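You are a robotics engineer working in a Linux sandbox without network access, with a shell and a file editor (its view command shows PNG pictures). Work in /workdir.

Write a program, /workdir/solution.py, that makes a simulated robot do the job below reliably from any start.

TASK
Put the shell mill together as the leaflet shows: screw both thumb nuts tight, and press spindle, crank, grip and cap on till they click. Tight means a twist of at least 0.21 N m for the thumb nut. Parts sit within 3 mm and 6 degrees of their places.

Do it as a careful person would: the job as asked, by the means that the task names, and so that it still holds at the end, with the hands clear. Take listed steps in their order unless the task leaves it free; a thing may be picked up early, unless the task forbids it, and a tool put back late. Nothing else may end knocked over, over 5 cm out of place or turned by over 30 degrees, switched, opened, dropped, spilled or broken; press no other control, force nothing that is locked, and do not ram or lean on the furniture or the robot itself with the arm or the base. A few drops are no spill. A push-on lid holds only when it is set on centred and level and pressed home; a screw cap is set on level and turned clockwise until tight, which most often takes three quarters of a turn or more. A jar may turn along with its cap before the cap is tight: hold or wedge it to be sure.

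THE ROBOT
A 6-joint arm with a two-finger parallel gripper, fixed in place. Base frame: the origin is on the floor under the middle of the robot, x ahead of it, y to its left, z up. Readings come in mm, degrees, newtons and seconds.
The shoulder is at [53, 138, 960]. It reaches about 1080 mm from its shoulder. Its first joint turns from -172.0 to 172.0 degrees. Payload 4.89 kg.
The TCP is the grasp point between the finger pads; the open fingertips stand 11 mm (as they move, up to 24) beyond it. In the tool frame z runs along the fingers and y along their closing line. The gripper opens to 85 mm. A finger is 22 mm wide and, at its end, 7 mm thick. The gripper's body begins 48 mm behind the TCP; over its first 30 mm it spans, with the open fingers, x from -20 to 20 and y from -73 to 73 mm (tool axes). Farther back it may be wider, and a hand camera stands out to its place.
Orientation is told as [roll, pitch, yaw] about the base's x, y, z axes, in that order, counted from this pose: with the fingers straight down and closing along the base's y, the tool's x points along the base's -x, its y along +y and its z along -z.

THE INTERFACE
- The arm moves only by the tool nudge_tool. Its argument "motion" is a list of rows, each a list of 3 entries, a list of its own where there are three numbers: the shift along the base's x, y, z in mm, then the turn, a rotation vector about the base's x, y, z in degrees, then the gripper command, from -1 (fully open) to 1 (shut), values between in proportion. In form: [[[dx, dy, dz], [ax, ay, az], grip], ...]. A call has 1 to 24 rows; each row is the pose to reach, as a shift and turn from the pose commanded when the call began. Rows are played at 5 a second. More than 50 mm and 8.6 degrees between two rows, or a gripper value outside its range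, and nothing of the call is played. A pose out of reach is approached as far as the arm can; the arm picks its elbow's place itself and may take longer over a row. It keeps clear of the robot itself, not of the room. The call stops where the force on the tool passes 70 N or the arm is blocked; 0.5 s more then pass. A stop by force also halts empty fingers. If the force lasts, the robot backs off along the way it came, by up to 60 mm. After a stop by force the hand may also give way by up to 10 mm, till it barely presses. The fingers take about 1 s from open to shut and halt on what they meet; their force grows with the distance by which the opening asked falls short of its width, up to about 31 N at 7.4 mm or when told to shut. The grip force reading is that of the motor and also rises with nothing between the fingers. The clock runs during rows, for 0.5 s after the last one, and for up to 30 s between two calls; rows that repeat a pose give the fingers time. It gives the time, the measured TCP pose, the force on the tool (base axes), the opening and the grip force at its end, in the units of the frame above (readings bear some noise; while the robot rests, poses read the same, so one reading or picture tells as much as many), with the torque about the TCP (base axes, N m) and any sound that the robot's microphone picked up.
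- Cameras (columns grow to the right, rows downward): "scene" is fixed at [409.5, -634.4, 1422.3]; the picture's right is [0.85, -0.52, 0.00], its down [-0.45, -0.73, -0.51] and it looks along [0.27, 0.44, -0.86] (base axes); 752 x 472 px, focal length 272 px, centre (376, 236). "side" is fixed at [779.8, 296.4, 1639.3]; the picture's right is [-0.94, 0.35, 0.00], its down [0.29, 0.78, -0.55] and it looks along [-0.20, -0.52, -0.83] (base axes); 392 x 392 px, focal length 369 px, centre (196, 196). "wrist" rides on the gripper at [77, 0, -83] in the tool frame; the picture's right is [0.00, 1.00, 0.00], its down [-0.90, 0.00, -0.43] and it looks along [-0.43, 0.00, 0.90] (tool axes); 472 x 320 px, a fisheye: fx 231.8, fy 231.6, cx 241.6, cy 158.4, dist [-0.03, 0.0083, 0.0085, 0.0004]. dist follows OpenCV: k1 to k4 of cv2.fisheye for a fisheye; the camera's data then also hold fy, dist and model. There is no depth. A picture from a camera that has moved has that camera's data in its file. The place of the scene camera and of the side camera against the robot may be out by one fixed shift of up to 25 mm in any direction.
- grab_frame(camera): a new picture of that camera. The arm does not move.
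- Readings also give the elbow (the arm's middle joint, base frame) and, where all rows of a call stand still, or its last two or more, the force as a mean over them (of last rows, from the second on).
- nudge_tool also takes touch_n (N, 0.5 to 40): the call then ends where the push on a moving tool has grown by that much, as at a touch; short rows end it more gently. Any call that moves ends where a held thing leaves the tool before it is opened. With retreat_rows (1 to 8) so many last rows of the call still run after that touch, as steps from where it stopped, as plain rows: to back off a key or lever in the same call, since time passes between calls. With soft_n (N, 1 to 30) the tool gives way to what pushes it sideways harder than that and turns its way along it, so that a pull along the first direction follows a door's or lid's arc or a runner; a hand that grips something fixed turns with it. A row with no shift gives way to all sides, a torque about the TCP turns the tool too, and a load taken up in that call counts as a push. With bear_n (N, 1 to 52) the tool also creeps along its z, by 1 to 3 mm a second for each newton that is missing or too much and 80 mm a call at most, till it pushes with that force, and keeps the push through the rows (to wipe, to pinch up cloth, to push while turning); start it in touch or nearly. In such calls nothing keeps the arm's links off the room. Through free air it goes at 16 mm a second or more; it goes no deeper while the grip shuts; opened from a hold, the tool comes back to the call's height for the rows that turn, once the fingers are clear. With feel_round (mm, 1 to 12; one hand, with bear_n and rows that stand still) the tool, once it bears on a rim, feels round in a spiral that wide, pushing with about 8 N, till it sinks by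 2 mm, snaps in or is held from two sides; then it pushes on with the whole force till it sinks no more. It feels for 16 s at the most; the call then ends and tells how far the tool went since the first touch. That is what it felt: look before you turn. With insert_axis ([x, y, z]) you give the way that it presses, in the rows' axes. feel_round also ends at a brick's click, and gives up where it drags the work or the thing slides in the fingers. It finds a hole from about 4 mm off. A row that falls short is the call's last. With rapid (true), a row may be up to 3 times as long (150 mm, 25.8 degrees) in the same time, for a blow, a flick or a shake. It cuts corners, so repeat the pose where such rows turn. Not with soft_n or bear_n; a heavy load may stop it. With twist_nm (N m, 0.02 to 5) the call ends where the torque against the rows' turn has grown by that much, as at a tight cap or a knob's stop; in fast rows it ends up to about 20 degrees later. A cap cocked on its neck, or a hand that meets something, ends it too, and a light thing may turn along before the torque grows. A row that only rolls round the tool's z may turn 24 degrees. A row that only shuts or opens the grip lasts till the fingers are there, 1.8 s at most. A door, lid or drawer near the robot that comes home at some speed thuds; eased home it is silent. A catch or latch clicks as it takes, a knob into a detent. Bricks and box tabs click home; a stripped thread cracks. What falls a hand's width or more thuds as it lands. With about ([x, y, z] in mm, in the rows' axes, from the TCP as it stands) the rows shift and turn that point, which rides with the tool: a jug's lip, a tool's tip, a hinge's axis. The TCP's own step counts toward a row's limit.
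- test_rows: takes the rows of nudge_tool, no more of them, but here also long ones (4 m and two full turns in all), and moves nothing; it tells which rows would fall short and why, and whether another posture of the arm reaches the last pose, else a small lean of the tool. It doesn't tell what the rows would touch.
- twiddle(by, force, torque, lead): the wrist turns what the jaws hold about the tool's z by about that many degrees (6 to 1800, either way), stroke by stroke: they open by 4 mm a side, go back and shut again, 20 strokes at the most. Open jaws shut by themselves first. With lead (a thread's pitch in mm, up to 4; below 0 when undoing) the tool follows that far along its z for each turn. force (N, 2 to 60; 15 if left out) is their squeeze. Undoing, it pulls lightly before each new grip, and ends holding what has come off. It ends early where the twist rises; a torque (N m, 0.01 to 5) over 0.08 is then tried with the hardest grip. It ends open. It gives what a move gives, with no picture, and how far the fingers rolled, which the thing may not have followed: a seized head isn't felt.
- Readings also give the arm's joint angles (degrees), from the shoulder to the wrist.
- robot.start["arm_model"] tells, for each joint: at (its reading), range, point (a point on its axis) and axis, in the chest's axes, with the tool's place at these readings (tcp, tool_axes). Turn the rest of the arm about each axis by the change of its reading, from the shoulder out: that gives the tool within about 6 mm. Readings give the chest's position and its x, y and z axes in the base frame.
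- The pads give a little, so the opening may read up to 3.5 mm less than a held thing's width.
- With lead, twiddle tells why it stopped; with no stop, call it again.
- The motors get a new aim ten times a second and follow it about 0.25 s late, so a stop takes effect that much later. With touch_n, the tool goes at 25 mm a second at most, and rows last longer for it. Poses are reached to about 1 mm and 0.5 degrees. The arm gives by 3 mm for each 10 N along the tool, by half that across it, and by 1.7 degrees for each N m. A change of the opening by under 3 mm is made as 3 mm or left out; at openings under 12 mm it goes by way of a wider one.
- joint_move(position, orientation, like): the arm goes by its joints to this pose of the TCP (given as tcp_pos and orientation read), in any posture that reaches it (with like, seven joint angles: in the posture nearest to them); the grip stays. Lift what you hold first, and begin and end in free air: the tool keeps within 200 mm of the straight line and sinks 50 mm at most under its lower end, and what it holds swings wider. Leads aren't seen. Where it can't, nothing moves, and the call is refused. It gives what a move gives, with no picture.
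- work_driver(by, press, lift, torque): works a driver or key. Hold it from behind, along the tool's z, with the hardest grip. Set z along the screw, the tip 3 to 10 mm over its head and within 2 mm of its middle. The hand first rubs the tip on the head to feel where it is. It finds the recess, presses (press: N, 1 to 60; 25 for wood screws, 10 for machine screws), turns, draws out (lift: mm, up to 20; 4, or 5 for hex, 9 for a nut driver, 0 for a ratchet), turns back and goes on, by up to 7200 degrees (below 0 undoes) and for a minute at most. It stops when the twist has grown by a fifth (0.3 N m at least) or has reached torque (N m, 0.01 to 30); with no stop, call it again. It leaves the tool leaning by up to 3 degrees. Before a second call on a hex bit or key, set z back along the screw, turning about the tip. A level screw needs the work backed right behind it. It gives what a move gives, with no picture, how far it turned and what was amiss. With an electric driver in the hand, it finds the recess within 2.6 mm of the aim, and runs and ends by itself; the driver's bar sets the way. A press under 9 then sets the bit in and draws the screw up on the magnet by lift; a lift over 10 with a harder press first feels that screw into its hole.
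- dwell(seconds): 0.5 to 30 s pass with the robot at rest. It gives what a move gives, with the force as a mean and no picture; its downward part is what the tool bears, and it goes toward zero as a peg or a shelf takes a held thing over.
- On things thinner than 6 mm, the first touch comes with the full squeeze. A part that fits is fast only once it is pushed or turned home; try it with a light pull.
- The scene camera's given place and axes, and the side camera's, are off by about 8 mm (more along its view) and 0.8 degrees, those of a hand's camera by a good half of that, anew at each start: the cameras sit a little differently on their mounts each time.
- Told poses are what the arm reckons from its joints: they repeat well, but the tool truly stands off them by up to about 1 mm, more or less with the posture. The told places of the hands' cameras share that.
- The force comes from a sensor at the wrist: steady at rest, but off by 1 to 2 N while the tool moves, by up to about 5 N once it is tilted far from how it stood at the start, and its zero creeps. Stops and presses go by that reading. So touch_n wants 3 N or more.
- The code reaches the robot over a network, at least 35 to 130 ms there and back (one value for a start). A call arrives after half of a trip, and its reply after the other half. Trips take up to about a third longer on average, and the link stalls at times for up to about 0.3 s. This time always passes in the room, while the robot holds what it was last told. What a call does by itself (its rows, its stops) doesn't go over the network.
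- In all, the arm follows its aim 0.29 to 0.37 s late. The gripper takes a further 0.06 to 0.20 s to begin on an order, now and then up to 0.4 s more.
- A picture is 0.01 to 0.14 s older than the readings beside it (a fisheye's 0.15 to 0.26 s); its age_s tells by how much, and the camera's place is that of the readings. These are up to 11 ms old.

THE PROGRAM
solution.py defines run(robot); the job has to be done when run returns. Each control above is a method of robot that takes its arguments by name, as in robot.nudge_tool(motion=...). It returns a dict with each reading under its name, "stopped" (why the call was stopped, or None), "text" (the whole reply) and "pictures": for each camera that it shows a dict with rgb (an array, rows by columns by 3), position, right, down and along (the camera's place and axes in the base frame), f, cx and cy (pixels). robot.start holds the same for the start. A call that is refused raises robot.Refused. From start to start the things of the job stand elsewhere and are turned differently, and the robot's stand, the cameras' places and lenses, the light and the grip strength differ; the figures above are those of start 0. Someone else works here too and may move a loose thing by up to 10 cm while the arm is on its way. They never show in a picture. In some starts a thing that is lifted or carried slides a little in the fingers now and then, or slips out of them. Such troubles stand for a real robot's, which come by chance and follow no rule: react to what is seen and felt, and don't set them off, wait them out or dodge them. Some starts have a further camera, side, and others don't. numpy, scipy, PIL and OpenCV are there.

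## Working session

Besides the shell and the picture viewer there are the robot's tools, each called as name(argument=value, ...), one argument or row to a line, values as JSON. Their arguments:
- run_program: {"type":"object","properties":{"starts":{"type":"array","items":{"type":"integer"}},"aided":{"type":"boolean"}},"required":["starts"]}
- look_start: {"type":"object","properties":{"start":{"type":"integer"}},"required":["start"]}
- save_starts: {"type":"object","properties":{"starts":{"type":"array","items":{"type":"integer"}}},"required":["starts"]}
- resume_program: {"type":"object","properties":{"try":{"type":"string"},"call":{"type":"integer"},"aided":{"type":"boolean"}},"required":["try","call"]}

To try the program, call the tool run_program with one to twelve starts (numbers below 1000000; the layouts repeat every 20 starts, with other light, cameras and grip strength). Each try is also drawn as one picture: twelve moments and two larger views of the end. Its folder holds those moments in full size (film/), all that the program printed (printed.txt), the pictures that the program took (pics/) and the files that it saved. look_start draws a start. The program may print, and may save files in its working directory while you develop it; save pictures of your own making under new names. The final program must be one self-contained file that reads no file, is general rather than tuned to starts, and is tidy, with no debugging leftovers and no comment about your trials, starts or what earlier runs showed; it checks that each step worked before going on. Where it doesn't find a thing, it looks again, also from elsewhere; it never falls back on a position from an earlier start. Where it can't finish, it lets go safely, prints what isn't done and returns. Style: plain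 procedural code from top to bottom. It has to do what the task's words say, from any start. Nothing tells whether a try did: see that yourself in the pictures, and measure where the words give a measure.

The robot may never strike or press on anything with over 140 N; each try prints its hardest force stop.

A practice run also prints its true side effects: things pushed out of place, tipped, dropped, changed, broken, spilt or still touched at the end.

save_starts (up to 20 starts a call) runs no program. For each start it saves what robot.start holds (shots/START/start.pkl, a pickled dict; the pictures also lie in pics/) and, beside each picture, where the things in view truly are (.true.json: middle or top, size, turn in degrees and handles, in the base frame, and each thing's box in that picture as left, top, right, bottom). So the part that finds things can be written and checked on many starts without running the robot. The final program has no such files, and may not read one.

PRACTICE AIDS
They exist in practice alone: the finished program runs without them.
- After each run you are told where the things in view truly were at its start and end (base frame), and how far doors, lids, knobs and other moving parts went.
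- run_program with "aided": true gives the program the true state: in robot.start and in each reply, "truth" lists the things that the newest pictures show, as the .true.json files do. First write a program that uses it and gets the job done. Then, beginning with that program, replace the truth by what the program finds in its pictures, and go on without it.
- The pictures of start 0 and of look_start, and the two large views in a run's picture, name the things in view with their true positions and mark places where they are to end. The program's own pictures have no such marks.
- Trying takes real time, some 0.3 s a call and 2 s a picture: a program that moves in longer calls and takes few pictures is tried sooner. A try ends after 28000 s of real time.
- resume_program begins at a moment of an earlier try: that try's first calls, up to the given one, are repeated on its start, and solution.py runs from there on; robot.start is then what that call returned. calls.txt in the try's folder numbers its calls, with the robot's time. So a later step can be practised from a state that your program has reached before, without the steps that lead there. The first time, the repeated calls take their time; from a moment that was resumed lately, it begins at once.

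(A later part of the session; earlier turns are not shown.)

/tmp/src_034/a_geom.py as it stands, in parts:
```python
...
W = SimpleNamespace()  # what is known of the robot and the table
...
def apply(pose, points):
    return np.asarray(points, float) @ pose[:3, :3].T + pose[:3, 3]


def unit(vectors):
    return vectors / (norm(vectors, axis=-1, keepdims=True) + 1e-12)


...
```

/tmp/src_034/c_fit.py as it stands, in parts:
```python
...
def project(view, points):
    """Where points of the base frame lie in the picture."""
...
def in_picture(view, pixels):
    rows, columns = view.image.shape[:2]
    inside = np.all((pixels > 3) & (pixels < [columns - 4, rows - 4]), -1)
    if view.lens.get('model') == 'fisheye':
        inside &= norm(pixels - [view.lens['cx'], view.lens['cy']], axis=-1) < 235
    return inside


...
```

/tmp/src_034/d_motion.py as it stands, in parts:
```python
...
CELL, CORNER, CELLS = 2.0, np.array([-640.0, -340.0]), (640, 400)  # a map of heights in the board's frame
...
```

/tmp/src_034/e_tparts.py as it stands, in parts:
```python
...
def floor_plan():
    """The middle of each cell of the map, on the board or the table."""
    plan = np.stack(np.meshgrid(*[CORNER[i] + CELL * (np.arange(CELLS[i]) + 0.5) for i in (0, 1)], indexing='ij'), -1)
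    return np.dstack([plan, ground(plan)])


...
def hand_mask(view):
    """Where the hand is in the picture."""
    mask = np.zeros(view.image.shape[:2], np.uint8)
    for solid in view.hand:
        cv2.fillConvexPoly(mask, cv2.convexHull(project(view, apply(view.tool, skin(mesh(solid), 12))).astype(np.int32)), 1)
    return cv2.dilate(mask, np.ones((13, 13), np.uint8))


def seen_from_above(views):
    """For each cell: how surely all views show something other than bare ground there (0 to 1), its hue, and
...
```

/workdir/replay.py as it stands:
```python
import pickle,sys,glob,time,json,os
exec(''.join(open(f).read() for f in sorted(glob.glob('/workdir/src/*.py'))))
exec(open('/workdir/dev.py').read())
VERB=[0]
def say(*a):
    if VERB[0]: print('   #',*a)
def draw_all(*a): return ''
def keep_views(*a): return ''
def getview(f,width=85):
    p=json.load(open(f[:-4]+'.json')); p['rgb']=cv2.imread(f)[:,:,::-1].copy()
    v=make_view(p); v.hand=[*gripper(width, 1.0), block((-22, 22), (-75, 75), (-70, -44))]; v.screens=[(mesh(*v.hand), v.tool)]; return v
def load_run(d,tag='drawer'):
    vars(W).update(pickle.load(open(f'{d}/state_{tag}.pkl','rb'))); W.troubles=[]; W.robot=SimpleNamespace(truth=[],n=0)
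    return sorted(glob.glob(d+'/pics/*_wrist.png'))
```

run_program(
  starts=[100,101,102,103,104,105,106,107,108,109,110,111],
  aided=true,
)

```text
start 100: the program ran to its end; ended at 497 s after 211 calls; force stops 0; side effects: none; picture: runs/034_start100/film.png
truly, at the start (base frame, mm): mill drawer middle [698.0, 65.0, 775.0], turned -24.0 degrees; coil spring middle [531.0, -45.0, 756.0], turned -64.0 degrees; cone burr middle [493.0, -138.0, 764.0], turned 164.0 degrees; ring burr middle [891.0, -71.0, 751.0], turned 67.0 degrees; red hopper middle [460.0, -382.0, 773.0], turned -135.0 degrees; bridge bar middle [210.0, -409.0, 752.0], turned -62.0 degrees; blue spacer middle [355.0, -536.0, 762.0], turned 47.0 degrees; mill spindle middle [679.0, -184.0, 821.0], turned -135.0 degrees; thumb nut middle [432.0, -459.0, 757.0], turned -161.0 degrees; thumb nut middle [259.0, -284.0, 757.0], turned -122.0 degrees; crank arm middle [345.0, -265.0, 761.0], turned -87.0 degrees; crank grip middle [305.0, -397.0, 764.0], turned -146.0 degrees; spindle cap middle [818.0, -12.0, 749.0], turned 119.0 degrees; mill box middle [551.0, -255.0, 839.0], turned -135.0 degrees; white board middle [516.0, -219.0, 759.0], turned -135.0 degrees
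truly, at the end (base frame, mm): mill drawer middle [535.0, -238.0, 785.0], turned -135.0 degrees; coil spring middle [531.0, -45.0, 756.0], turned -64.0 degrees; cone burr middle [595.0, -71.0, 764.0], turned 172.0 degrees; ring burr middle [891.0, -71.0, 751.0], turned 67.0 degrees; red hopper middle [460.0, -382.0, 773.0], turned -135.0 degrees; bridge bar middle [210.0, -409.0, 752.0], turned -62.0 degrees; blue spacer middle [355.0, -536.0, 762.0], turned 47.0 degrees; mill spindle middle [621.0, -222.0, 820.0], turned -142.0 degrees; thumb nut middle [432.0, -459.0, 757.0], turned -161.0 degrees; thumb nut middle [259.0, -284.0, 757.0], turned -122.0 degrees; crank arm middle [345.0, -265.0, 761.0], turned -87.0 degrees; crank grip middle [309.0, -402.0, 764.0], turned -80.0 degrees; spindle cap middle [818.0, -12.0, 749.0], turned 119.0 degrees
Gave up: Lost('the spindle is not where it was seen'). Not done: spindle, spring, cone, ring, hopper, bar, left nut, right nut, spacer, crank, grip, cap.

start 101: the program ran to its end; ended at 312 s after 145 calls; force stops 0; side effects: none; picture: runs/034_start101/film.png
truly, at the start (base frame, mm): mill drawer middle [661.0, -111.0, 772.0], turned -23.0 degrees; coil spring middle [378.0, -187.0, 756.0], turned 75.0 degrees; cone burr middle [438.0, -174.0, 764.0], turned -63.0 degrees; ring burr middle [496.0, -55.0, 761.0], turned -95.0 degrees; red hopper middle [298.0, -576.0, 773.0], turned 70.0 degrees; bridge bar middle [240.0, -474.0, 755.0], turned -135.0 degrees; blue spacer middle [158.0, -661.0, 749.0], turned 132.0 degrees; mill spindle middle [537.0, -325.0, 821.0], turned -135.0 degrees; thumb nut middle [144.0, -634.0, 747.0], turned 51.0 degrees; thumb nut middle [188.0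, -557.0, 757.0], turned -152.0 degrees; crank arm middle [156.0, -373.0, 756.0], turned -86.0 degrees; crank grip middle [110.0, -568.0, 764.0], turned 140.0 degrees; spindle cap middle [360.0, -282.0, 758.0], turned 74.0 degrees
truly, at the end (base frame, mm): mill drawer middle [393.0, -379.0, 785.0], turned -135.0 degrees; coil spring middle [378.0, -187.0, 756.0], turned 75.0 degrees; cone burr middle [438.0, -174.0, 764.0], turned -63.0 degrees; ring burr middle [496.0, -55.0, 761.0], turned -95.0 degrees; red hopper middle [298.0, -576.0, 773.0], turned 70.0 degrees; bridge bar middle [240.0, -474.0, 755.0], turned -135.0 degrees; blue spacer middle [158.0, -661.0, 749.0], turned 132.0 degrees; mill spindle middle [410.0, -396.0, 886.0], turned -180.0 degrees; thumb nut middle [144.0, -634.0, 747.0], turned 51.0 degrees; thumb nut middle [188.0, -557.0, 757.0], turned -152.0 degrees; crank arm middle [156.0, -373.0, 756.0], turned -86.0 degrees; crank grip middle [113.0, -562.0, 764.0], turned 74.0 degrees; spindle cap middle [468.0, -203.0, 758.0], turned 77.0 degrees; mill box middle [410.0, -396.0, 839.0], turned -135.0 degrees; white board middle [375.0, -361.0, 759.0], turned -135.0 degrees; shell mill leaflet middle [607.0, -591.0, 873.0], turned -138.0 degrees
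Gave up: end of experiment. Not done: spring, cone, ring, hopper, bar, left nut, right nut, spacer, crank, grip, cap.

start 102: the program ran to its end; ended at 378 s after 172 calls; force stops 0; side effects: none; picture: runs/034_start102/film.png
truly, at the start (base frame, mm): mill drawer middle [699.0, -251.0, 775.0], turned -136.0 degrees; coil spring middle [801.0, -396.0, 746.0], turned -24.0 degrees; cone burr middle [532.0, -253.0, 764.0], turned 67.0 degrees; ring burr middle [441.0, -321.0, 761.0], turned 127.0 degrees; red hopper middle [443.0, -680.0, 773.0], turned 35.0 degrees; bridge bar middle [245.0, -708.0, 755.0], turned 128.0 degrees; blue spacer middle [341.0, -642.0, 762.0], turned -58.0 degrees; mill spindle middle [643.0, -431.0, 821.0], turned -135.0 degrees; thumb nut middle [388.0, -612.0, 757.0], turned 100.0 degrees; thumb nut middle [318.0, -782.0, 757.0], turned -59.0 degrees; crank arm middle [287.0, -494.0, 761.0], turned -100.0 degrees; crank grip middle [178.0, -590.0, 764.0], turned -13.0 degrees; spindle cap middle [842.0, -274.0, 749.0], turned -41.0 degrees; mill box middle [516.0, -502.0, 839.0], turned -135.0 degrees; white board middle [481.0, -467.0, 759.0], turned -135.0 degrees
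truly, at the end (base frame, mm): mill drawer middle [498.0, -486.0, 785.0], turned -135.0 degrees; coil spring middle [801.0, -396.0, 746.0], turned -24.0 degrees; cone burr middle [532.0, -253.0, 764.0], turned 67.0 degrees; ring burr middle [583.0, -319.0, 761.0], turned 151.0 degrees; red hopper middle [443.0, -680.0, 773.0], turned 35.0 degrees; bridge bar middle [245.0, -708.0, 755.0], turned 128.0 degrees; blue spacer middle [341.0, -642.0, 762.0], turned -58.0 degrees; mill spindle middle [663.0, -276.0, 755.0], turned 44.0 degrees; thumb nut middle [388.0, -612.0, 757.0], turned 100.0 degrees; thumb nut middle [318.0, -782.0, 757.0], turned -59.0 degrees; crank arm middle [287.0, -494.0, 761.0], turned -100.0 degrees; crank grip middle [178.0, -590.0, 764.0], turned -13.0 degrees; spindle cap middle [842.0, -274.0, 749.0], turned -41.0 degrees; mill box middle [516.0, -502.0, 839.0], turned -135.0 degrees; shell mill leaflet middle [720.0, -672.0, 873.0], turned -138.0 degrees; white board middle [481.0, -467.0, 759.0], turned -135.0 degrees
Gave up: Trouble('the fingers have no room at the spindle'). Not done: spindle, spring, cone, ring, hopper, bar, left nut, right nut, spacer, crank, grip, cap.

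start 103: the program ran to its end; ended at 341 s after 161 calls; force stops 0; side effects: none; picture: runs/034_start103/film.png
truly, at the start (base frame, mm): mill drawer middle [685.0, -13.0, 772.0], turned -143.0 degrees; coil spring middle [334.0, -187.0, 746.0], turned -45.0 degrees; cone burr middle [799.0, -157.0, 754.0], turned 162.0 degrees; ring burr middle [675.0, -188.0, 761.0], turned -135.0 degrees; red hopper middle [335.0, -488.0, 773.0], turned 35.0 degrees; bridge bar middle [311.0, -403.0, 755.0], turned -135.0 degrees; blue spacer middle [156.0, -530.0, 749.0], turned 132.0 degrees; mill spindle middle [608.0, -255.0, 821.0], turned -135.0 degrees; thumb nut middle [210.0, -555.0, 747.0], turned 62.0 degrees; thumb nut middle [233.0, -295.0, 753.0], turned -124.0 degrees; crank arm middle [235.0, -389.0, 761.0], turned -139.0 degrees; crank grip middle [155.0, -432.0, 764.0], turned -39.0 degrees; spindle cap middle [462.0, -180.0, 758.0], turned -50.0 degrees
truly, at the end (base frame, mm): mill drawer middle [464.0, -309.0, 785.0], turned -135.0 degrees; coil spring middle [513.0, -131.0, 756.0], turned -40.0 degrees; cone burr middle [799.0, -157.0, 754.0], turned 162.0 degrees; ring burr middle [675.0, -188.0, 761.0], turned -135.0 degrees; red hopper middle [335.0, -488.0, 773.0], turned 35.0 degrees; bridge bar middle [311.0, -403.0, 755.0], turned -135.0 degrees; blue spacer middle [156.0, -530.0, 749.0], turned 132.0 degrees; mill spindle middle [481.0, -325.0, 886.0], turned 53.0 degrees; thumb nut middle [210.0, -555.0, 747.0], turned 62.0 degrees; thumb nut middle [233.0, -295.0, 753.0], turned -124.0 degrees; crank arm middle [235.0, -389.0, 761.0], turned -139.0 degrees; crank grip middle [151.0, -437.0, 764.0], turned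 -105.0 degrees; spindle cap middle [462.0, -180.0, 758.0], turned -50.0 degrees; mill box middle [481.0, -325.0, 839.0], turned -135.0 degrees; white board middle [445.0, -290.0, 759.0], turned -135.0 degrees; shell mill leaflet middle [683.0, -510.0, 873.0], turned -142.0 degrees
Gave up: end of experiment. Not done: spring, cone, ring, hopper, bar, left nut, right nut, spacer, crank, grip, cap.

start 104: the program ran to its end; ended at 325 s after 147 calls; force stops 0; side effects: none; picture: runs/034_start104/film.png
truly, at the start (base frame, mm): mill drawer middle [757.0, 68.0, 772.0], turned 94.0 degrees; coil spring middle [482.0, -165.0, 756.0], turned 30.0 degrees; cone burr middle [434.0, -89.0, 760.0], turned 4.0 degrees; ring burr middle [879.0, -60.0, 751.0], turned -128.0 degrees; red hopper middle [478.0, -397.0, 773.0], turned -158.0 degrees; bridge bar middle [382.0, -332.0, 755.0], turned -135.0 degrees; blue spacer middle [419.0, -460.0, 762.0], turned 1.0 degrees; mill spindle middle [679.0, -184.0, 821.0], turned -135.0 degrees; thumb nut middle [328.0, -501.0, 757.0], turned 158.0 degrees; thumb nut middle [278.0, -459.0, 757.0], turned -4.0 degrees; crank arm middle [350.0, -259.0, 761.0], turned 79.0 degrees; crank grip middle [195.0, -350.0, 763.0], turned -161.0 degrees; spindle cap middle [842.0, -22.0, 749.0], turned -34.0 degrees; mill box middle [551.0, -255.0, 839.0], turned -135.0 degrees
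truly, at the end (base frame, mm): mill drawer middle [534.0, -239.0, 785.0], turned -135.0 degrees; coil spring middle [628.0, -107.0, 756.0], turned 39.0 degrees; cone burr middle [560.0, -61.0, 764.0], turned -7.0 degrees; ring burr middle [879.0, -60.0, 751.0], turned -128.0 degrees; red hopper middle [478.0, -398.0, 773.0], turned -158.0 degrees; bridge bar middle [382.0, -332.0, 755.0], turned -135.0 degrees; blue spacer middle [419.0, -460.0, 762.0], turned 1.0 degrees; mill spindle middle [552.0, -255.0, 886.0], turned -161.0 degrees; thumb nut middle [328.0, -501.0, 757.0], turned 158.0 degrees; thumb nut middle [278.0, -459.0, 757.0], turned -4.0 degrees; crank arm middle [350.0, -260.0, 761.0], turned 79.0 degrees; crank grip middle [194.0, -350.0, 763.0], turned -160.0 degrees; spindle cap middle [842.0, -22.0, 749.0], turned -34.0 degrees; mill box middle [552.0, -255.0, 839.0], turned -135.0 degrees; shell mill leaflet middle [781.0, -389.0, 873.0], turned -136.0 degrees; white board middle [516.0, -219.0, 759.0], turned -135.0 degrees
Gave up: end of experiment. Not done: spring, cone, ring, hopper, bar, left nut, right nut, spacer, crank, grip, cap.

start 105: the program ran to its end; ended at 362 s after 167 calls; force stops 0; side effects: none; picture: runs/034_start105/film.png
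truly, at the start (base frame, mm): mill drawer middle [674.0, -18.0, 773.0], turned 125.0 degrees; coil spring middle [431.0, -94.0, 746.0], turned -147.0 degrees; cone burr middle [399.0, -199.0, 764.0], turned -74.0 degrees; ring burr middle [808.0, -122.0, 751.0], turned -8.0 degrees; red hopper middle [272.0, -596.0, 773.0], turned -24.0 degrees; bridge bar middle [315.0, -385.0, 755.0], turned 40.0 degrees; blue spacer middle [228.0, -415.0, 762.0], turned -33.0 degrees; mill spindle middle [608.0, -255.0, 821.0], turned -135.0 degrees; thumb nut middle [190.0, -526.0, 752.0], turned -39.0 degrees; thumb nut middle [238.0, -496.0, 757.0], turned -18.0 degrees; crank arm middle [272.0, -343.0, 765.0], turned -135.0 degrees; crank grip middle [108.0, -419.0, 760.0], turned 143.0 degrees; spindle cap middle [752.0, -180.0, 758.0], turned 126.0 degrees; straining cloth middle [225.0, -793.0, 760.0], its own corners [[241.0, -729.0, 741.0], [159.0, -789.0, 741.0], [185.0, -864.0, 741.0], [334.0, -766.0, 741.0]], 29% lying open
truly, at the end (base frame, mm): mill drawer middle [464.0, -308.0, 785.0], turned -135.0 degrees; coil spring middle [431.0, -94.0, 746.0], turned -147.0 degrees; cone burr middle [489.0, -131.0, 764.0], turned -67.0 degrees; ring burr middle [808.0, -122.0, 751.0], turned -8.0 degrees; red hopper middle [272.0, -596.0, 773.0], turned -24.0 degrees; bridge bar middle [315.0, -385.0, 755.0], turned 40.0 degrees; blue spacer middle [201.0, -445.0, 762.0], turned -105.0 degrees; mill spindle middle [481.0, -325.0, 886.0], turned 121.0 degrees; thumb nut middle [190.0, -526.0, 752.0], turned -38.0 degrees; thumb nut middle [238.0, -496.0, 757.0], turned -18.0 degrees; crank arm middle [272.0, -343.0, 765.0], turned -135.0 degrees; crank grip middle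 [108.0, -419.0, 760.0], turned 140.0 degrees; spindle cap middle [752.0, -180.0, 758.0], turned 126.0 degrees; mill box middle [481.0, -325.0, 839.0], turned -135.0 degrees; white board middle [445.0, -290.0, 759.0], turned -135.0 degrees; shell mill leaflet middle [673.0, -519.0, 873.0], turned -128.0 degrees
Gave up: end of experiment. Not done: spring, cone, ring, hopper, bar, left nut, right nut, spacer, crank, grip, cap.

start 106: the program ran to its end; ended at 388 s after 167 calls; force stops 0; side effects: none; picture: runs/034_start106/film.png
truly, at the start (base frame, mm): mill drawer middle [699.0, -105.0, 775.0], turned -135.0 degrees; coil spring middle [564.0, -146.0, 756.0], turned 100.0 degrees; cone burr middle [491.0, -233.0, 764.0], turned 63.0 degrees; ring burr middle [763.0, -23.0, 756.0], turned -49.0 degrees; red hopper middle [467.0, -513.0, 773.0], turned -150.0 degrees; bridge bar middle [384.0, -473.0, 755.0], turned 48.0 degrees; blue spacer middle [303.0, -535.0, 762.0], turned -37.0 degrees; mill spindle middle [714.0, -290.0, 821.0], turned -135.0 degrees; thumb nut middle [397.0, -576.0, 757.0], turned -26.0 degrees; thumb nut middle [342.0, -435.0, 757.0], turned 32.0 degrees; crank arm middle [312.0, -359.0, 756.0], turned -153.0 degrees; crank grip middle [416.0, -634.0, 764.0], turned -150.0 degrees; spindle cap middle [883.0, -146.0, 749.0], turned -141.0 degrees
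truly, at the end (base frame, mm): mill drawer middle [569.0, -344.0, 785.0], turned -135.0 degrees; coil spring middle [564.0, -146.0, 756.0], turned 100.0 degrees; cone burr middle [775.0, -213.0, 764.0], turned 97.0 degrees; ring burr middle [763.0, -23.0, 756.0], turned -49.0 degrees; red hopper middle [467.0, -514.0, 773.0], turned -150.0 degrees; bridge bar middle [384.0, -473.0, 755.0], turned 48.0 degrees; blue spacer middle [303.0, -535.0, 762.0], turned -37.0 degrees; mill spindle middle [402.0, -487.0, 763.0], turned 89.0 degrees; thumb nut middle [397.0, -576.0, 757.0], turned -26.0 degrees; thumb nut middle [342.0, -435.0, 757.0], turned 32.0 degrees; crank arm middle [312.0, -359.0, 755.0], turned -153.0 degrees; crank grip middle [416.0, -634.0, 764.0], turned -150.0 degrees; spindle cap middle [883.0, -146.0, 749.0], turned -141.0 degrees; mill box middle [587.0, -361.0, 839.0], turned -135.0 degrees; shell mill leaflet middle [764.0, -576.0, 873.0], turned -126.0 degrees; white board middle [552.0, -325.0, 759.0], turned -135.0 degrees
Gave up: Trouble('the fingers have no room at the spindle'). Not done: spindle, spring, cone, ring, hopper, bar, left nut, right nut, spacer, crank, grip, cap.

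start 107: the program ran to its end; ended at 354 s after 154 calls; force stops 0; side effects: none; picture: runs/034_start107/film.png
truly, at the start (base frame, mm): mill drawer middle [671.0, -39.0, 775.0], turned -19.0 degrees; cone burr middle [756.0, -173.0, 764.0], turned -56.0 degrees; ring burr middle [513.0, -131.0, 761.0], turned 132.0 degrees; red hopper middle [424.0, -488.0, 773.0], turned -135.0 degrees; bridge bar middle [321.0, -658.0, 751.0], turned -40.0 degrees; blue spacer middle [242.0, -479.0, 762.0], turned -115.0 degrees; mill spindle middle [643.0, -290.0, 821.0], turned -135.0 degrees; thumb nut middle [368.0, -574.0, 757.0], turned -5.0 degrees; thumb nut middle [344.0, -519.0, 757.0], turned 117.0 degrees; crank arm middle [310.0, -405.0, 761.0], turned 30.0 degrees; crank grip middle [146.0, -455.0, 760.0], turned 99.0 degrees; spindle cap middle [727.0, -205.0, 758.0], turned 40.0 degrees; mill box middle [516.0, -361.0, 839.0], turned -135.0 degrees; white board middle [481.0, -325.0, 759.0], turned -135.0 degrees
truly, at the end (base frame, mm): mill drawer middle [500.0, -343.0, 785.0], turned -135.0 degrees; coil spring middle [794.0, -207.0, 756.0], turned -147.0 degrees; cone burr middle [756.0, -173.0, 764.0], turned -56.0 degrees; ring burr middle [513.0, -131.0, 761.0], turned 132.0 degrees; red hopper middle [424.0, -488.0, 773.0], turned -135.0 degrees; bridge bar middle [321.0, -658.0, 751.0], turned -40.0 degrees; blue spacer middle [242.0, -479.0, 762.0], turned -115.0 degrees; mill spindle middle [667.0, -431.0, 745.0], turned 141.0 degrees; thumb nut middle [368.0, -574.0, 757.0], turned -5.0 degrees; thumb nut middle [344.0, -519.0, 757.0], turned 117.0 degrees; crank arm middle [310.0, -405.0, 761.0], turned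 30.0 degrees; crank grip middle [146.0, -455.0, 760.0], turned 100.0 degrees; spindle cap middle [727.0, -205.0, 758.0], turned 40.0 degrees; mill box middle [516.0, -361.0, 839.0], turned -135.0 degrees; white board middle [481.0, -325.0, 759.0], turned -135.0 degrees; shell mill leaflet middle [776.0, -471.0, 873.0], turned -130.0 degrees
Gave up: Lost('the spindle is not where it was seen'). Not done: spindle, spring, cone, ring, hopper, bar, left nut, right nut, spacer, crank, grip, cap.

start 108: the program ran to its end; ended at 495 s after 203 calls; force stops 0; side effects: none; picture: runs/034_start108/film.png
truly, at the start (base frame, mm): mill drawer middle [617.0, -88.0, 775.0], turned 57.0 degrees; coil spring middle [719.0, -331.0, 746.0], turned 46.0 degrees; cone burr middle [824.0, -229.0, 754.0], turned 3.0 degrees; ring burr middle [423.0, -257.0, 761.0], turned 152.0 degrees; red hopper middle [365.0, -600.0, 773.0], turned 134.0 degrees; bridge bar middle [338.0, -477.0, 755.0], turned 45.0 degrees; blue spacer middle [271.0, -689.0, 752.0], turned 67.0 degrees; mill spindle middle [608.0, -325.0, 821.0], turned -135.0 degrees; thumb nut middle [281.0, -445.0, 757.0], turned 61.0 degrees; thumb nut middle [224.0, -562.0, 757.0], turned -158.0 degrees; crank arm middle [193.0, -396.0, 756.0], turned -104.0 degrees; crank grip middle [287.0, -631.0, 764.0], turned -70.0 degrees; spindle cap middle [780.0, -151.0, 749.0], turned -70.0 degrees
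truly, at the end (base frame, mm): mill drawer middle [463.0, -380.0, 785.0], turned -135.0 degrees; coil spring middle [719.0, -331.0, 746.0], turned 46.0 degrees; cone burr middle [824.0, -229.0, 754.0], turned 3.0 degrees; ring burr middle [546.0, -214.0, 761.0], turned -180.0 degrees; red hopper middle [365.0, -600.0, 773.0], turned 134.0 degrees; bridge bar middle [338.0, -477.0, 755.0], turned 45.0 degrees; blue spacer middle [271.0, -689.0, 752.0], turned 67.0 degrees; mill spindle middle [589.0, -216.0, 755.0], turned 130.0 degrees; thumb nut middle [281.0, -445.0, 757.0], turned 61.0 degrees; thumb nut middle [224.0, -562.0, 757.0], turned -158.0 degrees; crank arm middle [193.0, -396.0, 756.0], turned -104.0 degrees; crank grip middle [287.0, -631.0, 764.0], turned -70.0 degrees; spindle cap middle [780.0, -151.0, 749.0], turned -70.0 degrees; mill box middle [481.0, -396.0, 839.0], turned -135.0 degrees; white board middle [445.0, -361.0, 759.0], turned -135.0 degrees; shell mill leaflet middle [645.0, -649.0, 873.0], turned -144.0 degrees
Gave up: Lost('the spindle is not where it was seen'). Not done: spindle, spring, cone, ring, hopper, bar, left nut, right nut, spacer, crank, grip, cap.

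start 109: the program ran to its end; ended at 245 s after 113 calls; force stops 0; side effects: none; picture: runs/034_start109/film.png
truly, at the start (base frame, mm): mill drawer middle [629.0, -35.0, 775.0], turned -135.0 degrees; coil spring middle [633.0, -372.0, 746.0], turned -39.0 degrees; cone burr middle [444.0, -106.0, 764.0], turned 78.0 degrees; ring burr middle [787.0, -139.0, 761.0], turned 4.0 degrees; red hopper middle [404.0, -460.0, 773.0], turned -119.0 degrees; bridge bar middle [346.0, -355.0, 755.0], turned -135.0 degrees; blue spacer middle [158.0, -448.0, 749.0], turned -53.0 degrees; mill spindle middle [643.0, -219.0, 821.0], turned -135.0 degrees; thumb nut middle [212.0, -342.0, 757.0], turned 171.0 degrees; thumb nut middle [299.0, -575.0, 747.0], turned 134.0 degrees; crank arm middle [307.0, -308.0, 765.0], turned -135.0 degrees; crank grip middle [232.0, -390.0, 764.0], turned 126.0 degrees; spindle cap middle [503.0, -53.0, 758.0], turned -94.0 degrees; mill box middle [516.0, -290.0, 839.0], turned -135.0 degrees; white board middle [481.0, -255.0, 759.0], turned -135.0 degrees
truly, at the end (base frame, mm): mill drawer middle [500.0, -272.0, 785.0], turned -135.0 degrees; coil spring middle [633.0, -372.0, 746.0], turned -39.0 degrees; cone burr middle [444.0, -106.0, 764.0], turned 78.0 degrees; ring burr middle [787.0, -139.0, 761.0], turned 4.0 degrees; red hopper middle [404.0, -460.0, 773.0], turned -119.0 degrees; bridge bar middle [347.0, -355.0, 755.0], turned -135.0 degrees; blue spacer middle [158.0, -448.0, 749.0], turned -53.0 degrees; mill spindle middle [516.0, -290.0, 886.0], turned -159.0 degrees; thumb nut middle [212.0, -342.0, 757.0], turned 171.0 degrees; thumb nut middle [299.0, -575.0, 747.0], turned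 134.0 degrees; crank arm middle [307.0, -308.0, 765.0], turned -135.0 degrees; crank grip middle [237.0, -386.0, 764.0], turned 60.0 degrees; spindle cap middle [503.0, -53.0, 758.0], turned -94.0 degrees; mill box middle [516.0, -290.0, 839.0], turned -135.0 degrees; white board middle [481.0, -255.0, 759.0], turned -135.0 degrees; shell mill leaflet middle [702.0, -536.0, 873.0], turned -140.0 degrees
Gave up: end of experiment. Not done: spring, cone, ring, hopper, bar, left nut, right nut, spacer, crank, grip, cap.

start 110: the program ran to its end; ended at 372 s after 181 calls; force stops 0; side effects: none; picture: runs/034_start110/film.png
truly, at the start (base frame, mm): mill drawer middle [837.0, -254.0, 770.0], turned -106.0 degrees; coil spring middle [593.0, -215.0, 756.0], turned -12.0 degrees; cone burr middle [692.0, -293.0, 764.0], turned 114.0 degrees; ring burr middle [645.0, -170.0, 761.0], turned -22.0 degrees; red hopper middle [445.0, -668.0, 773.0], turned -94.0 degrees; bridge bar middle [282.0, -619.0, 755.0], turned -161.0 degrees; blue spacer middle [135.0, -637.0, 749.0], turned -42.0 degrees; mill spindle middle [643.0, -431.0, 821.0], turned -135.0 degrees; thumb nut middle [355.0, -764.0, 757.0], turned -33.0 degrees; thumb nut middle [301.0, -721.0, 757.0], turned 142.0 degrees; crank arm middle [253.0, -504.0, 758.0], turned -92.0 degrees; crank grip middle [381.0, -567.0, 764.0], turned -4.0 degrees; spindle cap middle [461.0, -346.0, 758.0], turned 164.0 degrees; mill box middle [516.0, -502.0, 839.0], turned -135.0 degrees; white board middle [481.0, -467.0, 759.0], turned -135.0 degrees
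truly, at the end (base frame, mm): mill drawer middle [500.0, -484.0, 785.0], turned -135.0 degrees; coil spring middle [593.0, -215.0, 756.0], turned -12.0 degrees; cone burr middle [692.0, -294.0, 764.0], turned 115.0 degrees; ring burr middle [645.0, -170.0, 761.0], turned -22.0 degrees; red hopper middle [446.0, -668.0, 773.0], turned -94.0 degrees; bridge bar middle [282.0, -619.0, 755.0], turned -161.0 degrees; blue spacer middle [135.0, -637.0, 749.0], turned -42.0 degrees; mill spindle middle [516.0, -502.0, 886.0], turned 28.0 degrees; thumb nut middle [355.0, -764.0, 757.0], turned -32.0 degrees; thumb nut middle [301.0, -721.0, 757.0], turned 143.0 degrees; crank arm middle [253.0, -504.0, 758.0], turned -92.0 degrees; crank grip middle [381.0, -567.0, 764.0], turned -4.0 degrees; spindle cap middle [525.0, -308.0, 758.0], turned 161.0 degrees; mill box middle [516.0, -502.0, 839.0], turned -135.0 degrees; shell mill leaflet middle [697.0, -668.0, 873.0], turned -134.0 degrees; white board middle [481.0, -467.0, 759.0], turned -135.0 degrees
Gave up: end of experiment. Not done: spring, cone, ring, hopper, bar, left nut, right nut, spacer, crank, grip, cap.

start 111: the program ran to its end; ended at 406 s after 195 calls; force stops 0; side effects: none; picture: runs/034_start111/film.png
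truly, at the start (base frame, mm): mill drawer middle [596.0, -10.0, 774.0], turned -68.0 degrees; coil spring middle [450.0, -120.0, 756.0], turned -174.0 degrees; cone burr middle [376.0, -199.0, 764.0], turned 142.0 degrees; ring burr middle [680.0, -194.0, 761.0], turned -42.0 degrees; red hopper middle [306.0, -525.0, 773.0], turned 47.0 degrees; bridge bar middle [276.0, -438.0, 755.0], turned -135.0 degrees; blue spacer middle [196.0, -364.0, 762.0], turned -60.0 degrees; mill spindle middle [573.0, -290.0, 821.0], turned -135.0 degrees; thumb nut middle [163.0, -536.0, 757.0], turned -45.0 degrees; thumb nut middle [241.0, -564.0, 757.0], turned -123.0 degrees; crank arm middle [236.0, -379.0, 765.0], turned -135.0 degrees; crank grip middle [84.0, -467.0, 764.0], turned 49.0 degrees; spindle cap middle [742.0, -144.0, 749.0], turned 2.0 degrees; mill box middle [445.0, -361.0, 839.0], turned -135.0 degrees; white board middle [410.0, -325.0, 759.0], turned -135.0 degrees
truly, at the end (base frame, mm): mill drawer middle [429.0, -343.0, 785.0], turned -135.0 degrees; coil spring middle [450.0, -120.0, 756.0], turned -174.0 degrees; cone burr middle [546.0, -76.0, 764.0], turned -166.0 degrees; ring burr middle [680.0, -194.0, 761.0], turned -42.0 degrees; red hopper middle [306.0, -525.0, 773.0], turned 47.0 degrees; bridge bar middle [276.0, -438.0, 755.0], turned -135.0 degrees; blue spacer middle [196.0, -364.0, 762.0], turned -60.0 degrees; mill spindle middle [445.0, -361.0, 886.0], turned 21.0 degrees; thumb nut middle [162.0, -536.0, 757.0], turned -45.0 degrees; thumb nut middle [241.0, -564.0, 757.0], turned -123.0 degrees; crank arm middle [236.0, -379.0, 765.0], turned -135.0 degrees; crank grip middle [84.0, -467.0, 763.0], turned 50.0 degrees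; spindle cap middle [742.0, -144.0, 749.0], turned 2.0 degrees; mill box middle [445.0, -361.0, 839.0], turned -135.0 degrees; white board middle [410.0, -325.0, 759.0], turned -135.0 degrees; shell mill leaflet middle [615.0, -611.0, 873.0], turned -128.0 degrees
Gave up: end of experiment. Not done: spring, cone, ring, hopper, bar, left nut, right nut, spacer, crank, grip, cap.
```

```bash
cd /workdir; grep -c '!!!' /tmp/sp3.txt; grep -A3 '!!!' /tmp/sp3.txt | head; for s in 100 102 106 107 108; do echo == $s; grep "#" runs/034_start$s/log.txt | sed -n '/DROP/,$p' | sed 's/  */ /g' | cut -c1-170 | grep -v -e kept -e ends -e '# mill' -e 'odds' -e 'in hand' | head -28; done
```

```text
2
1 [-230.3 -6.2 5. ] ax [83.1 -6.9] tilt 90.0 yaw -6.9 !!! the spindle could not be turned the right way up 6s
 take spindle [ 0. 0. 85.] 180 90 hand tilt 0 26 1.8
 set down spindle [-293.4 -35. 5. ] ax [90. -0.] tilt 90.0 yaw -180.0 hand tilt 0
 take spindle [ 0. 0. 71.] 0 90 hand tilt 0 26 0.0
--
11 [-230.3 -6.2 5. ] ax [83.1 -6.9] tilt 90.0 yaw -6.9 !!! the spindle could not be turned the right way up 6s
 take spindle [ 0. 0. 71.] 180 90 hand tilt 0 26 0.0
 set down spindle [-293.4 -35. 5. ] ax [90. -0.] tilt 90.0 yaw -180.0 hand tilt 0
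 take spindle [ 0. 0. 71.] 0 90 hand tilt 0 26 0.0
== 100
 # set DROP 4 13 [-88.2 26.7 145.5] ax [-0.1 -0.2] tilt 0.3 yaw 174.3 [('spindle', [-70.7, 25.6, 69.4], 14, -142.0)]
 # TROUBLE Trouble('dropped')
 # fallen spindle [-22.7 52.8 44.1] ax [-82.1 4.6] tilt 96.4 yaw 83.5 0.61 [0.09] TRUTH-off [ 22.4 -32.9 33.2] tilt 14 
 # found spindle [595.1 194.2 7.1] ax [-39. 50.4] tilt 95.6 yaw -118.1 3
 # found grip [296.6 -72.3 10.5] ax [-71.4 15.6] tilt 80.1 yaw 171.9 44
 # examine spindle [515.1 300.9 -41.6] ax [ 40. -43.4] tilt 70.3 yaw 133.1 [0.22 0.26] gap -35.7 TRUTH-off [-631.4 -226.5 87.1] tilt 14 
 # TROUBLE Lost('the spindle is not where it was seen')
 # found spindle [74.7 90.5 6.8] ax [-87.7 1.2] tilt 92.0 yaw 48.5 10
 # found spring [-133.8 -161.2 -0.1] ax [ 2.7 -13.2] tilt 13.5 yaw -14.0 16
 # examine spindle [62.2 86.1 40.3] ax [-80.9 -0.5] tilt 99.1 yaw -179.4 [0.9 0.84] gap 13.2 TRUTH-off [-62.7 -59.9 40.3] tilt 14 
 # examine spindle [62.3 86.3 40.1] ax [-81.5 -0.6] tilt 98.5 yaw -179.4 [0.9 0.83 0. ] gap 14.5 TRUTH-off [-62.8 -60. 39.8] tilt 14 
 # TROUBLE Lost('the spindle is not where it was seen')
 # fallen spindle [-25.5 48. 54.5] ax [-77.1 6.9] tilt 100.9 yaw 176.2 0.54 [0.13] TRUTH-off [ 24. -31. 28.4] tilt 14 
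 # found spindle [-71.7 83.9 10.6] ax [88. 0.4] tilt 92.0 yaw 131.9 5
 # examine spindle [73.2 83.8 5. ] ax [-89.7 -0.1] tilt 89.7 yaw -0.3 [0.75 0.92] gap -0.0 TRUTH-off [-72.9 -58.2 64. ] tilt 14 
 # TROUBLE Trouble('the fingers have no room at the spindle')
 # examine spindle [70.9 84.1 25.8] ax [-88.8 -0.1] tilt 91.2 yaw -179.8 [0.87 0.9 ] gap 17.8 TRUTH-off [-70.5 -58.4 45.1] tilt 14 
 # examine spindle [72.6 84. 26.3] ax [-88.9 -0.1] tilt 91.1 yaw -179.8 [0.89 0.93 0. ] gap 18.6 TRUTH-off [-72.2 -58.4 44.5] tilt 14 
 # TROUBLE Lost('the spindle is not where it was seen')
 # found hopper [156.2 26. -0.9] ax [0.2 0.2] tilt 0.3 yaw 0.3 69
 # found bar [ 350.1 -131.6 -3. ] ax [14.9 -0.2] tilt 14.9 yaw 73.4 133
 # found crank [ 113.3 -163. 11.4] ax [ 48.4 -41.6] tilt 90.1 yaw 48.4 94
 # found nut [229.6 59.4 0. ] ax [2.1 4.3] tilt 4.8 yaw 2.1 35
 # found nut [ 229.3 -184.5 -0.8] ax [-0.6 -4.1] tilt 4.1 yaw 8.4 33
 # found spindle [565.8 76.9 -7.1] ax [-84. 5.6] tilt 87.8 yaw -129.7 4
 # found grip [295.7 -72.4 9.3] ax [-70. 16.1] tilt 78.4 yaw 154.6 41
 # found spacer [339.3 60.7 -0.1] ax [-1.8 -1.1] tilt 2.1 yaw -2.4 25
 # found cap [-359.1 17.4 -10.7] ax [-0.2 0.4] tilt 0.4 yaw 7.9 21
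== 102
 # set DROP 11 13 [ -3.1 2.7 132.8] ax [-0.2 -0.1] tilt 0.3 yaw -134.9 [('spindle', [103.9, -21.3, 49.0], 130, -42.0)]
 # TROUBLE Trouble('dropped')
 # fallen spindle [154.5 -32.3 5.1] ax [-48.2 10.2] tilt 50.1 yaw -137.3 0.74 [0.91] TRUTH-off [ 2.3 -1.6 -1.7] tilt 130 
 # examine spindle [50.7 -7.1 94.5] ax [47.9 -9.8] tilt 130.4 yaw -12.9 [0.82 0.83] gap -0.0 TRUTH-off [ 0.5 -2.1 0.5] tilt 130 
 # take spindle [ 0. 0. 71.] 180 90 hand tilt 40 26 0.0
 # still there 0.77 [-0.56 -0.03 -0.11]
 # set down spindle [-271.2 -137.4 5. ] ax [ 0.2 89.8] tilt 90.0 yaw -0.2 hand tilt 0
 # examine spindle [-270.6 -136.7 5.4] ax [ 0.4 89.5] tilt 90.2 yaw 90.3 [0.89 0.75] gap -0.2 TRUTH-off [ 0.8 -1. -0.2] tilt 90 
 # take spindle [ 0. 0. 88.] 180 70 hand tilt 20 26 9.8
 # still there 0.89 [ 0.28 -0.15 -0.07]
 # set DROP 1 18 [-263.5 -134.6 48.4] ax [ 0.9 87.1] tilt 87.3 yaw -72.3 [('spindle', [-262.2, -58.2, 5.0], 90, 44.0)]
 # TROUBLE Trouble('dropped')
 # fallen spindle [ -1.3 -85.9 51. ] ax [-1.2 72.5] tilt 107.4 yaw -59.8 0.71 [0.03] TRUTH-off [-259.5 -40. -24.8] tilt 90 
 # found spindle [ 36.6 104.6 -5.2] ax [-82. -4.1] tilt 83.1 yaw 168.1 7
 # examine spindle [61.7 84. 2.7] ax [-89.8 -0. ] tilt 90.2 yaw -179.4 [0.88 0.5 ] gap -2.8 TRUTH-off [-253. -142.1 2.5] tilt 90 
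 # TROUBLE Trouble('the fingers have no room at the spindle')
 # examine spindle [-79.8 84.9 4.9] ax [87.8 -0.2] tilt 87.8 yaw 179.8 [0.54 0.7 ] gap -0.0 TRUTH-off [-253.4 -142.8 -2.7] tilt 90 
 # TROUBLE Trouble('the fingers have no room at the spindle')
 # examine spindle [-77.2 84. 5. ] ax [89.4 0. ] tilt 89.4 yaw -179.8 [0.76 0.9 ] gap -0.1 TRUTH-off [-256. -142.1 -0.7] tilt 90 
 # TROUBLE Trouble('the fingers have no room at the spindle')
 # examine spindle [-120.7 94.1 -4.9] ax [89.8 0.2] tilt 90.1 yaw -1.4 [0.59 0.58] gap -0.1 TRUTH-off [-212.6 -152.5 9.9] tilt 90 
 # examine spindle [64. 73.3 3.6] ax [-89.5 0.1] tilt 89.5 yaw -0.3 [0.99 0.93 0.94] gap -1.4 TRUTH-off [-255.3 -131.5 0.8] tilt 90 
 # TROUBLE Trouble('the fingers have no room at the spindle')
 # examine spindle [63.9 73.7 5.4] ax [-89.8 0. ] tilt 90.2 yaw -179.6 [0.99 0.99] gap -0.2 TRUTH-off [-255.1 -131.9 -0.1] tilt 90 
 # TROUBLE Trouble('the fingers have no room at the spindle')
 # FAILED Traceback (most recent call last):
== 106
 # set DROP 10 13 [-19.5 6.4 166. ] ax [ 0.1 -0.2] tilt 0.3 yaw -43.9 [('spindle', [218.4, -42.2, 12.8], 97, 91.0)]
 # TROUBLE Trouble('dropped')
 # fallen spindle [-65.7 51.4 46.4] ax [-74.7 8.3] tilt 102.7 yaw -89.0 0.49 [0.09] TRUTH-off [ 353.3 -103.1 -18. ] tilt 97 
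 # found crank [ 155. -168.1 13.8] ax [-19.5 -62.6] tilt 108.5 yaw -18.5 70
 # found spindle [ 42. 100.5 -2.6] ax [-78.2 -5.8] tilt 79.7 yaw -172.0 6
 # examine spindle [61.2 83.8 4.6] ax [-88.9 0.2] tilt 91.1 yaw -179.9 [0.9 0.44] gap -3.1 TRUTH-off [ 228.9 -125.5 9.6] tilt 97 
 # TROUBLE Trouble('the fingers have no room at the spindle')
 # examine spindle [30.9 94.8 -2.1] ax [-88.8 -0.4] tilt 91.2 yaw -179.4 [0.57 0.59] gap -0.0 TRUTH-off [ 259.2 -135.8 16.4] tilt 97 
 # examine spindle [76.4 94.7 -3. ] ax [-89.2 -0.3] tilt 90.8 yaw -179.4 [0.55 0.56 0.58] gap -0.0 TRUTH-off [ 213.7 -135.8 16.8] tilt 97 
 # TROUBLE Trouble('the fingers have no room at the spindle')
 # examine spindle [-83. 84.9 14.6] ax [88.8 -0.1] tilt 91.2 yaw -0.4 [0.72 0.77] gap 6.8 TRUTH-off [ 231.1 -126.2 -0.4] tilt 97 
 # examine spindle [-73.5 84.7 12. ] ax [80.5 0.4] tilt 80.5 yaw -179.6 [0.88 0.78 0.36] gap 7.3 TRUTH-off [ 222.6 -126.7 -10.9] tilt 97 
 # examine spindle [-79.9 84.2 9.7] ax [84.3 0.5] tilt 84.3 yaw -179.5 [0.78 0.79 0.13 0.77] gap 4.9 TRUTH-off [ 228.3 -126.2 -3.9] tilt 97 
 # TROUBLE Lost('the spindle is not where it was seen')
 # found spindle [-58.4 96.7 -4.6] ax [80.6 -4.1] tilt 81.5 yaw 13.7 4
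 # examine spindle [-63.2 84.4 3.5] ax [89.5 -0. ] tilt 89.5 yaw -179.5 [0.63 0.51] gap -1.5 TRUTH-off [ 211.4 -125.8 8.7] tilt 97 
 # examine spindle [81. 84.7 13.4] ax [-89.7 0. ] tilt 89.7 yaw -0.8 [0.74 0.55 0.51] gap 8.3 TRUTH-off [ 209.1 -126.2 -1. ] tilt 97 
 # TROUBLE Trouble('the fingers have no room at the spindle')
 # examine spindle [104.7 94.7 -3.6] ax [-89.4 -0.1] tilt 90.6 yaw -179.4 [0.49 0.46] gap -0.1 TRUTH-off [ 185.4 -136. 17.1] tilt 97 
 # examine spindle [-78.9 86.2 9.9] ax [89.5 0.1] tilt 90.5 yaw -0.5 [0.5 0.49 0.89] gap 3.7 TRUTH-off [ 227. -127.7 3.5] tilt 97 
 # TROUBLE Trouble('the fingers have no room at the spindle')
 # examine spindle [-83.2 84.2 12.8] ax [86. -0.] tilt 86.0 yaw -180.0 [0.83 0.88] gap 7.9 TRUTH-off [ 231.5 -125.6 -5. ] tilt 97 
 # examine spindle [-102. 84.3 11.5] ax [84.5 -0.1] tilt 84.5 yaw 180.0 [0.8 0.84 0.34] gap 6.7 TRUTH-off [ 250.5 -125.7 -5.5] tilt 97 
 # examine spindle [-100. 84.4 11.7] ax [85.3 -0.2] tilt 85.3 yaw 179.8 [0.79 0.86 0.4 0.85] gap 6.8 TRUTH-off [ 248.3 -125.6 -4.7] tilt 97 
 # TROUBLE Trouble('the fingers have no room at the spindle')
 # FAILED Traceback (most recent call last):
== 107
 # set DROP 7 13 [-53.5 16.4 193.9] ax [-0.1 0. ] tilt 0.1 yaw -115.1 [('spindle', [-48.1, 100.2, 5.4], 91, -35.0)]
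 # TROUBLE Trouble('dropped')
 # fallen spindle [-111. 141.3 32.7] ax [ 47.5 -11.8] tilt 49.9 yaw -64.3 0.55 [0.] TRUTH-off [ 2.5 30.6 -83. ] tilt 90 
 # found spindle [506.9 303. -5.9] ax [ 39.2 -50.3] tilt 84.7 yaw -99.1 3
 # found spring [-301.9 81.7 1.2] ax [-7.1 24.5] tilt 25.6 yaw 80.3 7
 # examine spindle [510.2 301.1 -5.3] ax [ 45.5 -44.3] tilt 93.4 yaw -44.5 [0.22 0.34] gap -8.6 TRUTH-off [-617. -94.1 4.9] tilt 90 
 # examine spindle [512.5 310.1 -13.5] ax [ 41. -49.] tilt 88.5 yaw 131.2 [0.2 0.33 0.28] gap -8.5 TRUTH-off [-615.2 -99.2 7. ] tilt 90 
 # examine spindle [508.9 306.2 -7.9] ax [ 44.2 -45.8] tilt 91.8 yaw -46.0 [0.19 0.33 0.26 0.25] gap -7.4 TRUTH-off [-614.5 -97.9 5.6] tilt 90 
 # TROUBLE Lost('the spindle is not where it was seen')
 # found bar [345.9 73.8 -2.4] ax [40.9 3.6] tilt 41.1 yaw 95.4 59
 # found spindle [84. 84.8 19.5] ax [-78.7 4.8] tilt 100.3 yaw -9.5 6
 # found spring [-305.2 89.2 2.7] ax [ 3.5 -7.6] tilt 8.3 yaw 4.2 8
 # examine spindle [-70.4 84.4 3.6] ax [89.9 0. ] tilt 90.1 yaw -3.2 [0.77 0.49] gap -1.6 TRUTH-off [-56.7 73. -8.1] tilt 90 
 # TROUBLE Trouble('the fingers have no room at the spindle')
 # examine spindle [-26.3 96.9 3.7] ax [88.9 -0.6] tilt 90.9 yaw -0.9 [0.59 0.63] gap 6.4 TRUTH-off [-100.8 61.3 -7.2] tilt 90 
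 # examine spindle [127.2 94.4 -0.7] ax [-87.2 1.3] tilt 87.6 yaw -1.4 [0.6 0.63 0.5 ] gap 4.3 TRUTH-off [-112.4 61.3 -6.9] tilt 90 
 # TROUBLE Trouble('the fingers have no room at the spindle')
 # examine spindle [-64.8 84.8 3.8] ax [89.8 0. ] tilt 89.8 yaw -179.1 [0.92 0.51] gap -1.2 TRUTH-off [-62.3 72.5 -8.7] tilt 90 
 # TROUBLE Trouble('the fingers have no room at the spindle')
 # examine spindle [-66.6 83.9 3.5] ax [89.7 -0. ] tilt 89.7 yaw -179.3 [0.72 0.46] gap -1.6 TRUTH-off [-60.5 73.5 -8.4] tilt 90 
 # examine spindle [75.8 83.9 3.6] ax [-89.6 0. ] tilt 90.4 yaw -179.6 [0.69 0.5 0.83] gap -2.5 TRUTH-off [-60.9 73.5 -7.7] tilt 90 
 # TROUBLE Trouble('the fingers have no room at the spindle')
 # examine spindle [70.3 83.7 22.1] ax [-89. 0.] tilt 89.0 yaw -0.2 [0.93 0.92] gap 17.0 TRUTH-off [-55.4 73.7 -27.8] tilt 90 
 # examine spindle [70.4 83.7 22.4] ax [-89.3 -0. ] tilt 89.3 yaw -0.3 [0.94 0.94 0. ] gap 17.4 TRUTH-off [-55.5 73.7 -28. ] tilt 90 
 # TROUBLE Lost('the spindle is not where it was seen')
 # fallen spindle [ 13.7 174.2 -10.1] ax [-84.3 -5.6] tilt 89.5 yaw -84.2 0.89 [0.62] TRUTH-off [ 0.8 -9.8 4.9] tilt 90 
 # FAILED Traceback (most recent call last):
== 108
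 # set DROP 8 13 [-32.3 10.5 195.7] ax [-0.5 -0.2] tilt 0.5 yaw -90.6 [('spindle', [-202.2, -22.7, 4.1], 90, -50.0)]
 # TROUBLE Trouble('dropped')
 # fallen spindle [-59.5 40.7 96.1] ax [ 48.3 -23.6] tilt 57.9 yaw 36.8 0.44 [0.04] TRUTH-off [-198.4 -64.7 -129.7] tilt 90 
 # found spindle [-97.9 88.9 24.9] ax [76.3 6.9] tilt 101.8 yaw 169.7 6
 # found spring [-243.3 -42.9 8. ] ax [ -1.7 -85.7] tilt 93.9 yaw 115.3 11
 # examine spindle [62.9 85.1 4.1] ax [-89.8 -0.2] tilt 89.9 yaw -1.0 [0.54 0.52] gap -0.9 TRUTH-off [-196.8 -137.3 -0.1] tilt 90 
 # examine spindle [62.5 84.5 5.3] ax [-89.7 -0.1] tilt 90.3 yaw -179.7 [0.59 0.5 0.69] gap -0.4 TRUTH-off [-196.4 -136.8 -0.9] tilt 90 
 # TROUBLE Trouble('the fingers have no room at the spindle')
 # examine spindle [-79.8 84.3 3.7] ax [89.2 0.3] tilt 89.3 yaw -179.6 [0.68 0.44] gap -1.4 TRUTH-off [-196.1 -137. -0.4] tilt 90 
 # examine spindle [-79.6 82.9 0.7] ax [87.4 1.1] tilt 87.6 yaw -178.9 [0.55 0.46 0.66] gap -4.2 TRUTH-off [-196.2 -136.6 0.4] tilt 90 
 # examine spindle [-165.8 95.3 0.8] ax [89.8 -0. ] tilt 89.8 yaw -179.6 [0.57 0.73 0.47 0.59] gap 5.8 TRUTH-off [-110.1 -147.7 3.1] tilt 90 
 # TROUBLE Trouble('the fingers have no room at the spindle')
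 # examine spindle [-27.5 84.9 -2.9] ax [-89.8 -0.2] tilt 90.1 yaw -178.9 [0.1 0.94] gap -8.2 TRUTH-off [-106.4 -137. 7.1] tilt 90 
 # examine spindle [-221.2 84.7 -2.9] ax [89.6 -0.4] tilt 90.0 yaw -171.2 [0.48 0.93 0.44] gap -7.9 TRUTH-off [ -54.7 -136.7 7. ] tilt 90 
 # examine spindle [65.2 85.1 3.4] ax [-88.2 -1.2] tilt 91.4 yaw -178.8 [0.27 0.79 0.5 0.93] gap -5.0 TRUTH-off [-199.1 -136.1 2.4] tilt 90 
 # TROUBLE Lost('the spindle is not where it was seen')
 # found spindle [-611.9 259.3 -2.9] ax [67.6 22. ] tilt 86.3 yaw 96.8 3
 # found ring [-176.7 -84.3 0.4] ax [ 1.9 -1. ] tilt 2.2 yaw 5.7 32
 # examine spindle [-608.1 267.5 -6.7] ax [59.4 29.7] tilt 96.7 yaw 29.9 [0.38 0.43] gap -18.0 TRUTH-off [ 342.2 -355.1 19.1] tilt 90 
 # examine spindle [-608.9 284.4 -26.1] ax [68.6 9. ] tilt 70.8 yaw -170.4 [0.41 0.42 0.5 ] gap -20.2 TRUTH-off [ 337.9 -347.9 6.9] tilt 90 
 # examine spindle [-599.5 291. -27. ] ax [67.8 7. ] tilt 69.1 yaw -172.5 [0.39 0.39 0.45 0.39] gap -21.0 TRUTH-off [ 328.9 -352. 5.7] tilt 90 
 # TROUBLE Lost('the spindle is not where it was seen')
 # fallen spindle [ 68.7 -71.6 33.3] ax [-2.2 78.4] tilt 78.6 yaw 15.4 0.76 [0.57] TRUTH-off [-270.8 -50.3 -43.2] tilt 90 
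 # examine spindle [ 68.6 -47.7 109.4] ax [ 1.5 40.9] tilt 139.0 yaw 87.8 [0.62 0.16] gap 0.2 TRUTH-off [-275.2 -51.3 -51.7] tilt 90 
 # examine spindle [ 71.4 -54.2 90.4] ax [-25.8 46.9] tilt 121.7 yaw 120.8 [0.34 0.53 0.52] gap 12.5 TRUTH-off [-245.4 -50.1 -49. ] tilt 90 
 # examine spindle [ 0.6 54.4 23.1] ax [ 30. -52.] tilt 69.0 yaw 122.3 [0.3 0.49 0.47 0.45] gap 19.1 TRUTH-off [-240.9 -50.9 -44.5] tilt 90 
 # TROUBLE Lost('the spindle is not where it was seen')
 # found hopper [226. 64.1 0.5] ax [-0.7 0.1] tilt 0.7 yaw 2.0 83
```

```bash
cd /workdir; cat > t_rod.py <<'EOF'
exec(open('replay.py').read())
import re
def surveys(d):
    """(call numbers of the 7 survey pictures, truth) for each survey after a drop"""
    L=open(d+'/log.txt').read().split('\n'); grabs=[]; out=[]; last=None; truth=None
    for l in L:
        w=l.split()
        if len(w)>1 and w[1]=='grab_frame': grabs.append(int(w[0]))
        if ' found ' in l and grabs[-1]!=last: last=grabs[-1]; out.append((len(grabs)-7,grabs[-7:]))
    return out
def sviews(d,k):
    pics=load_run(d); pics=[p for p in pics if not p.endswith('000_wrist.png')]
    i,_=surveys(d)[k]
    return [getview(f) for f in pics[i:i+7]]
if __name__=='__main__':
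  ims=[]
  for s in (102,106,107,108,100):
    d=f'runs/034_start{s}'; views=sviews(d,1)
    filled,hues,seen=seen_from_above(views)
    pts=apply(W.site,floor_plan()+[0,0,5]); best=np.zeros(CELLS); im=np.zeros((*CELLS,3))
    for v in views:
        px=project(v,pts); steep=unit(v.pose[:3,3]-pts)[...,2]*in_picture(v,px)*(cv2.remap(hand_mask(v),px.astype(np.float32),None,0)==0)
        c=cv2.remap(v.image,px.astype(np.float32),None,1); im[steep>best]=c[steep>best]; best=np.maximum(best,steep)
    a=np.hstack([np.rot90(im[100:540,50:310,::-1]),np.rot90(np.dstack([filled*255]*3)[100:540,50:310])]); ims.append(a.astype(np.uint8))
  cv2.imwrite('v/a.png',cv2.resize(np.vstack(ims),None,fx=1.25,fy=1.25))
EOF
python3 t_rod.py
```

```text
(no output)
```

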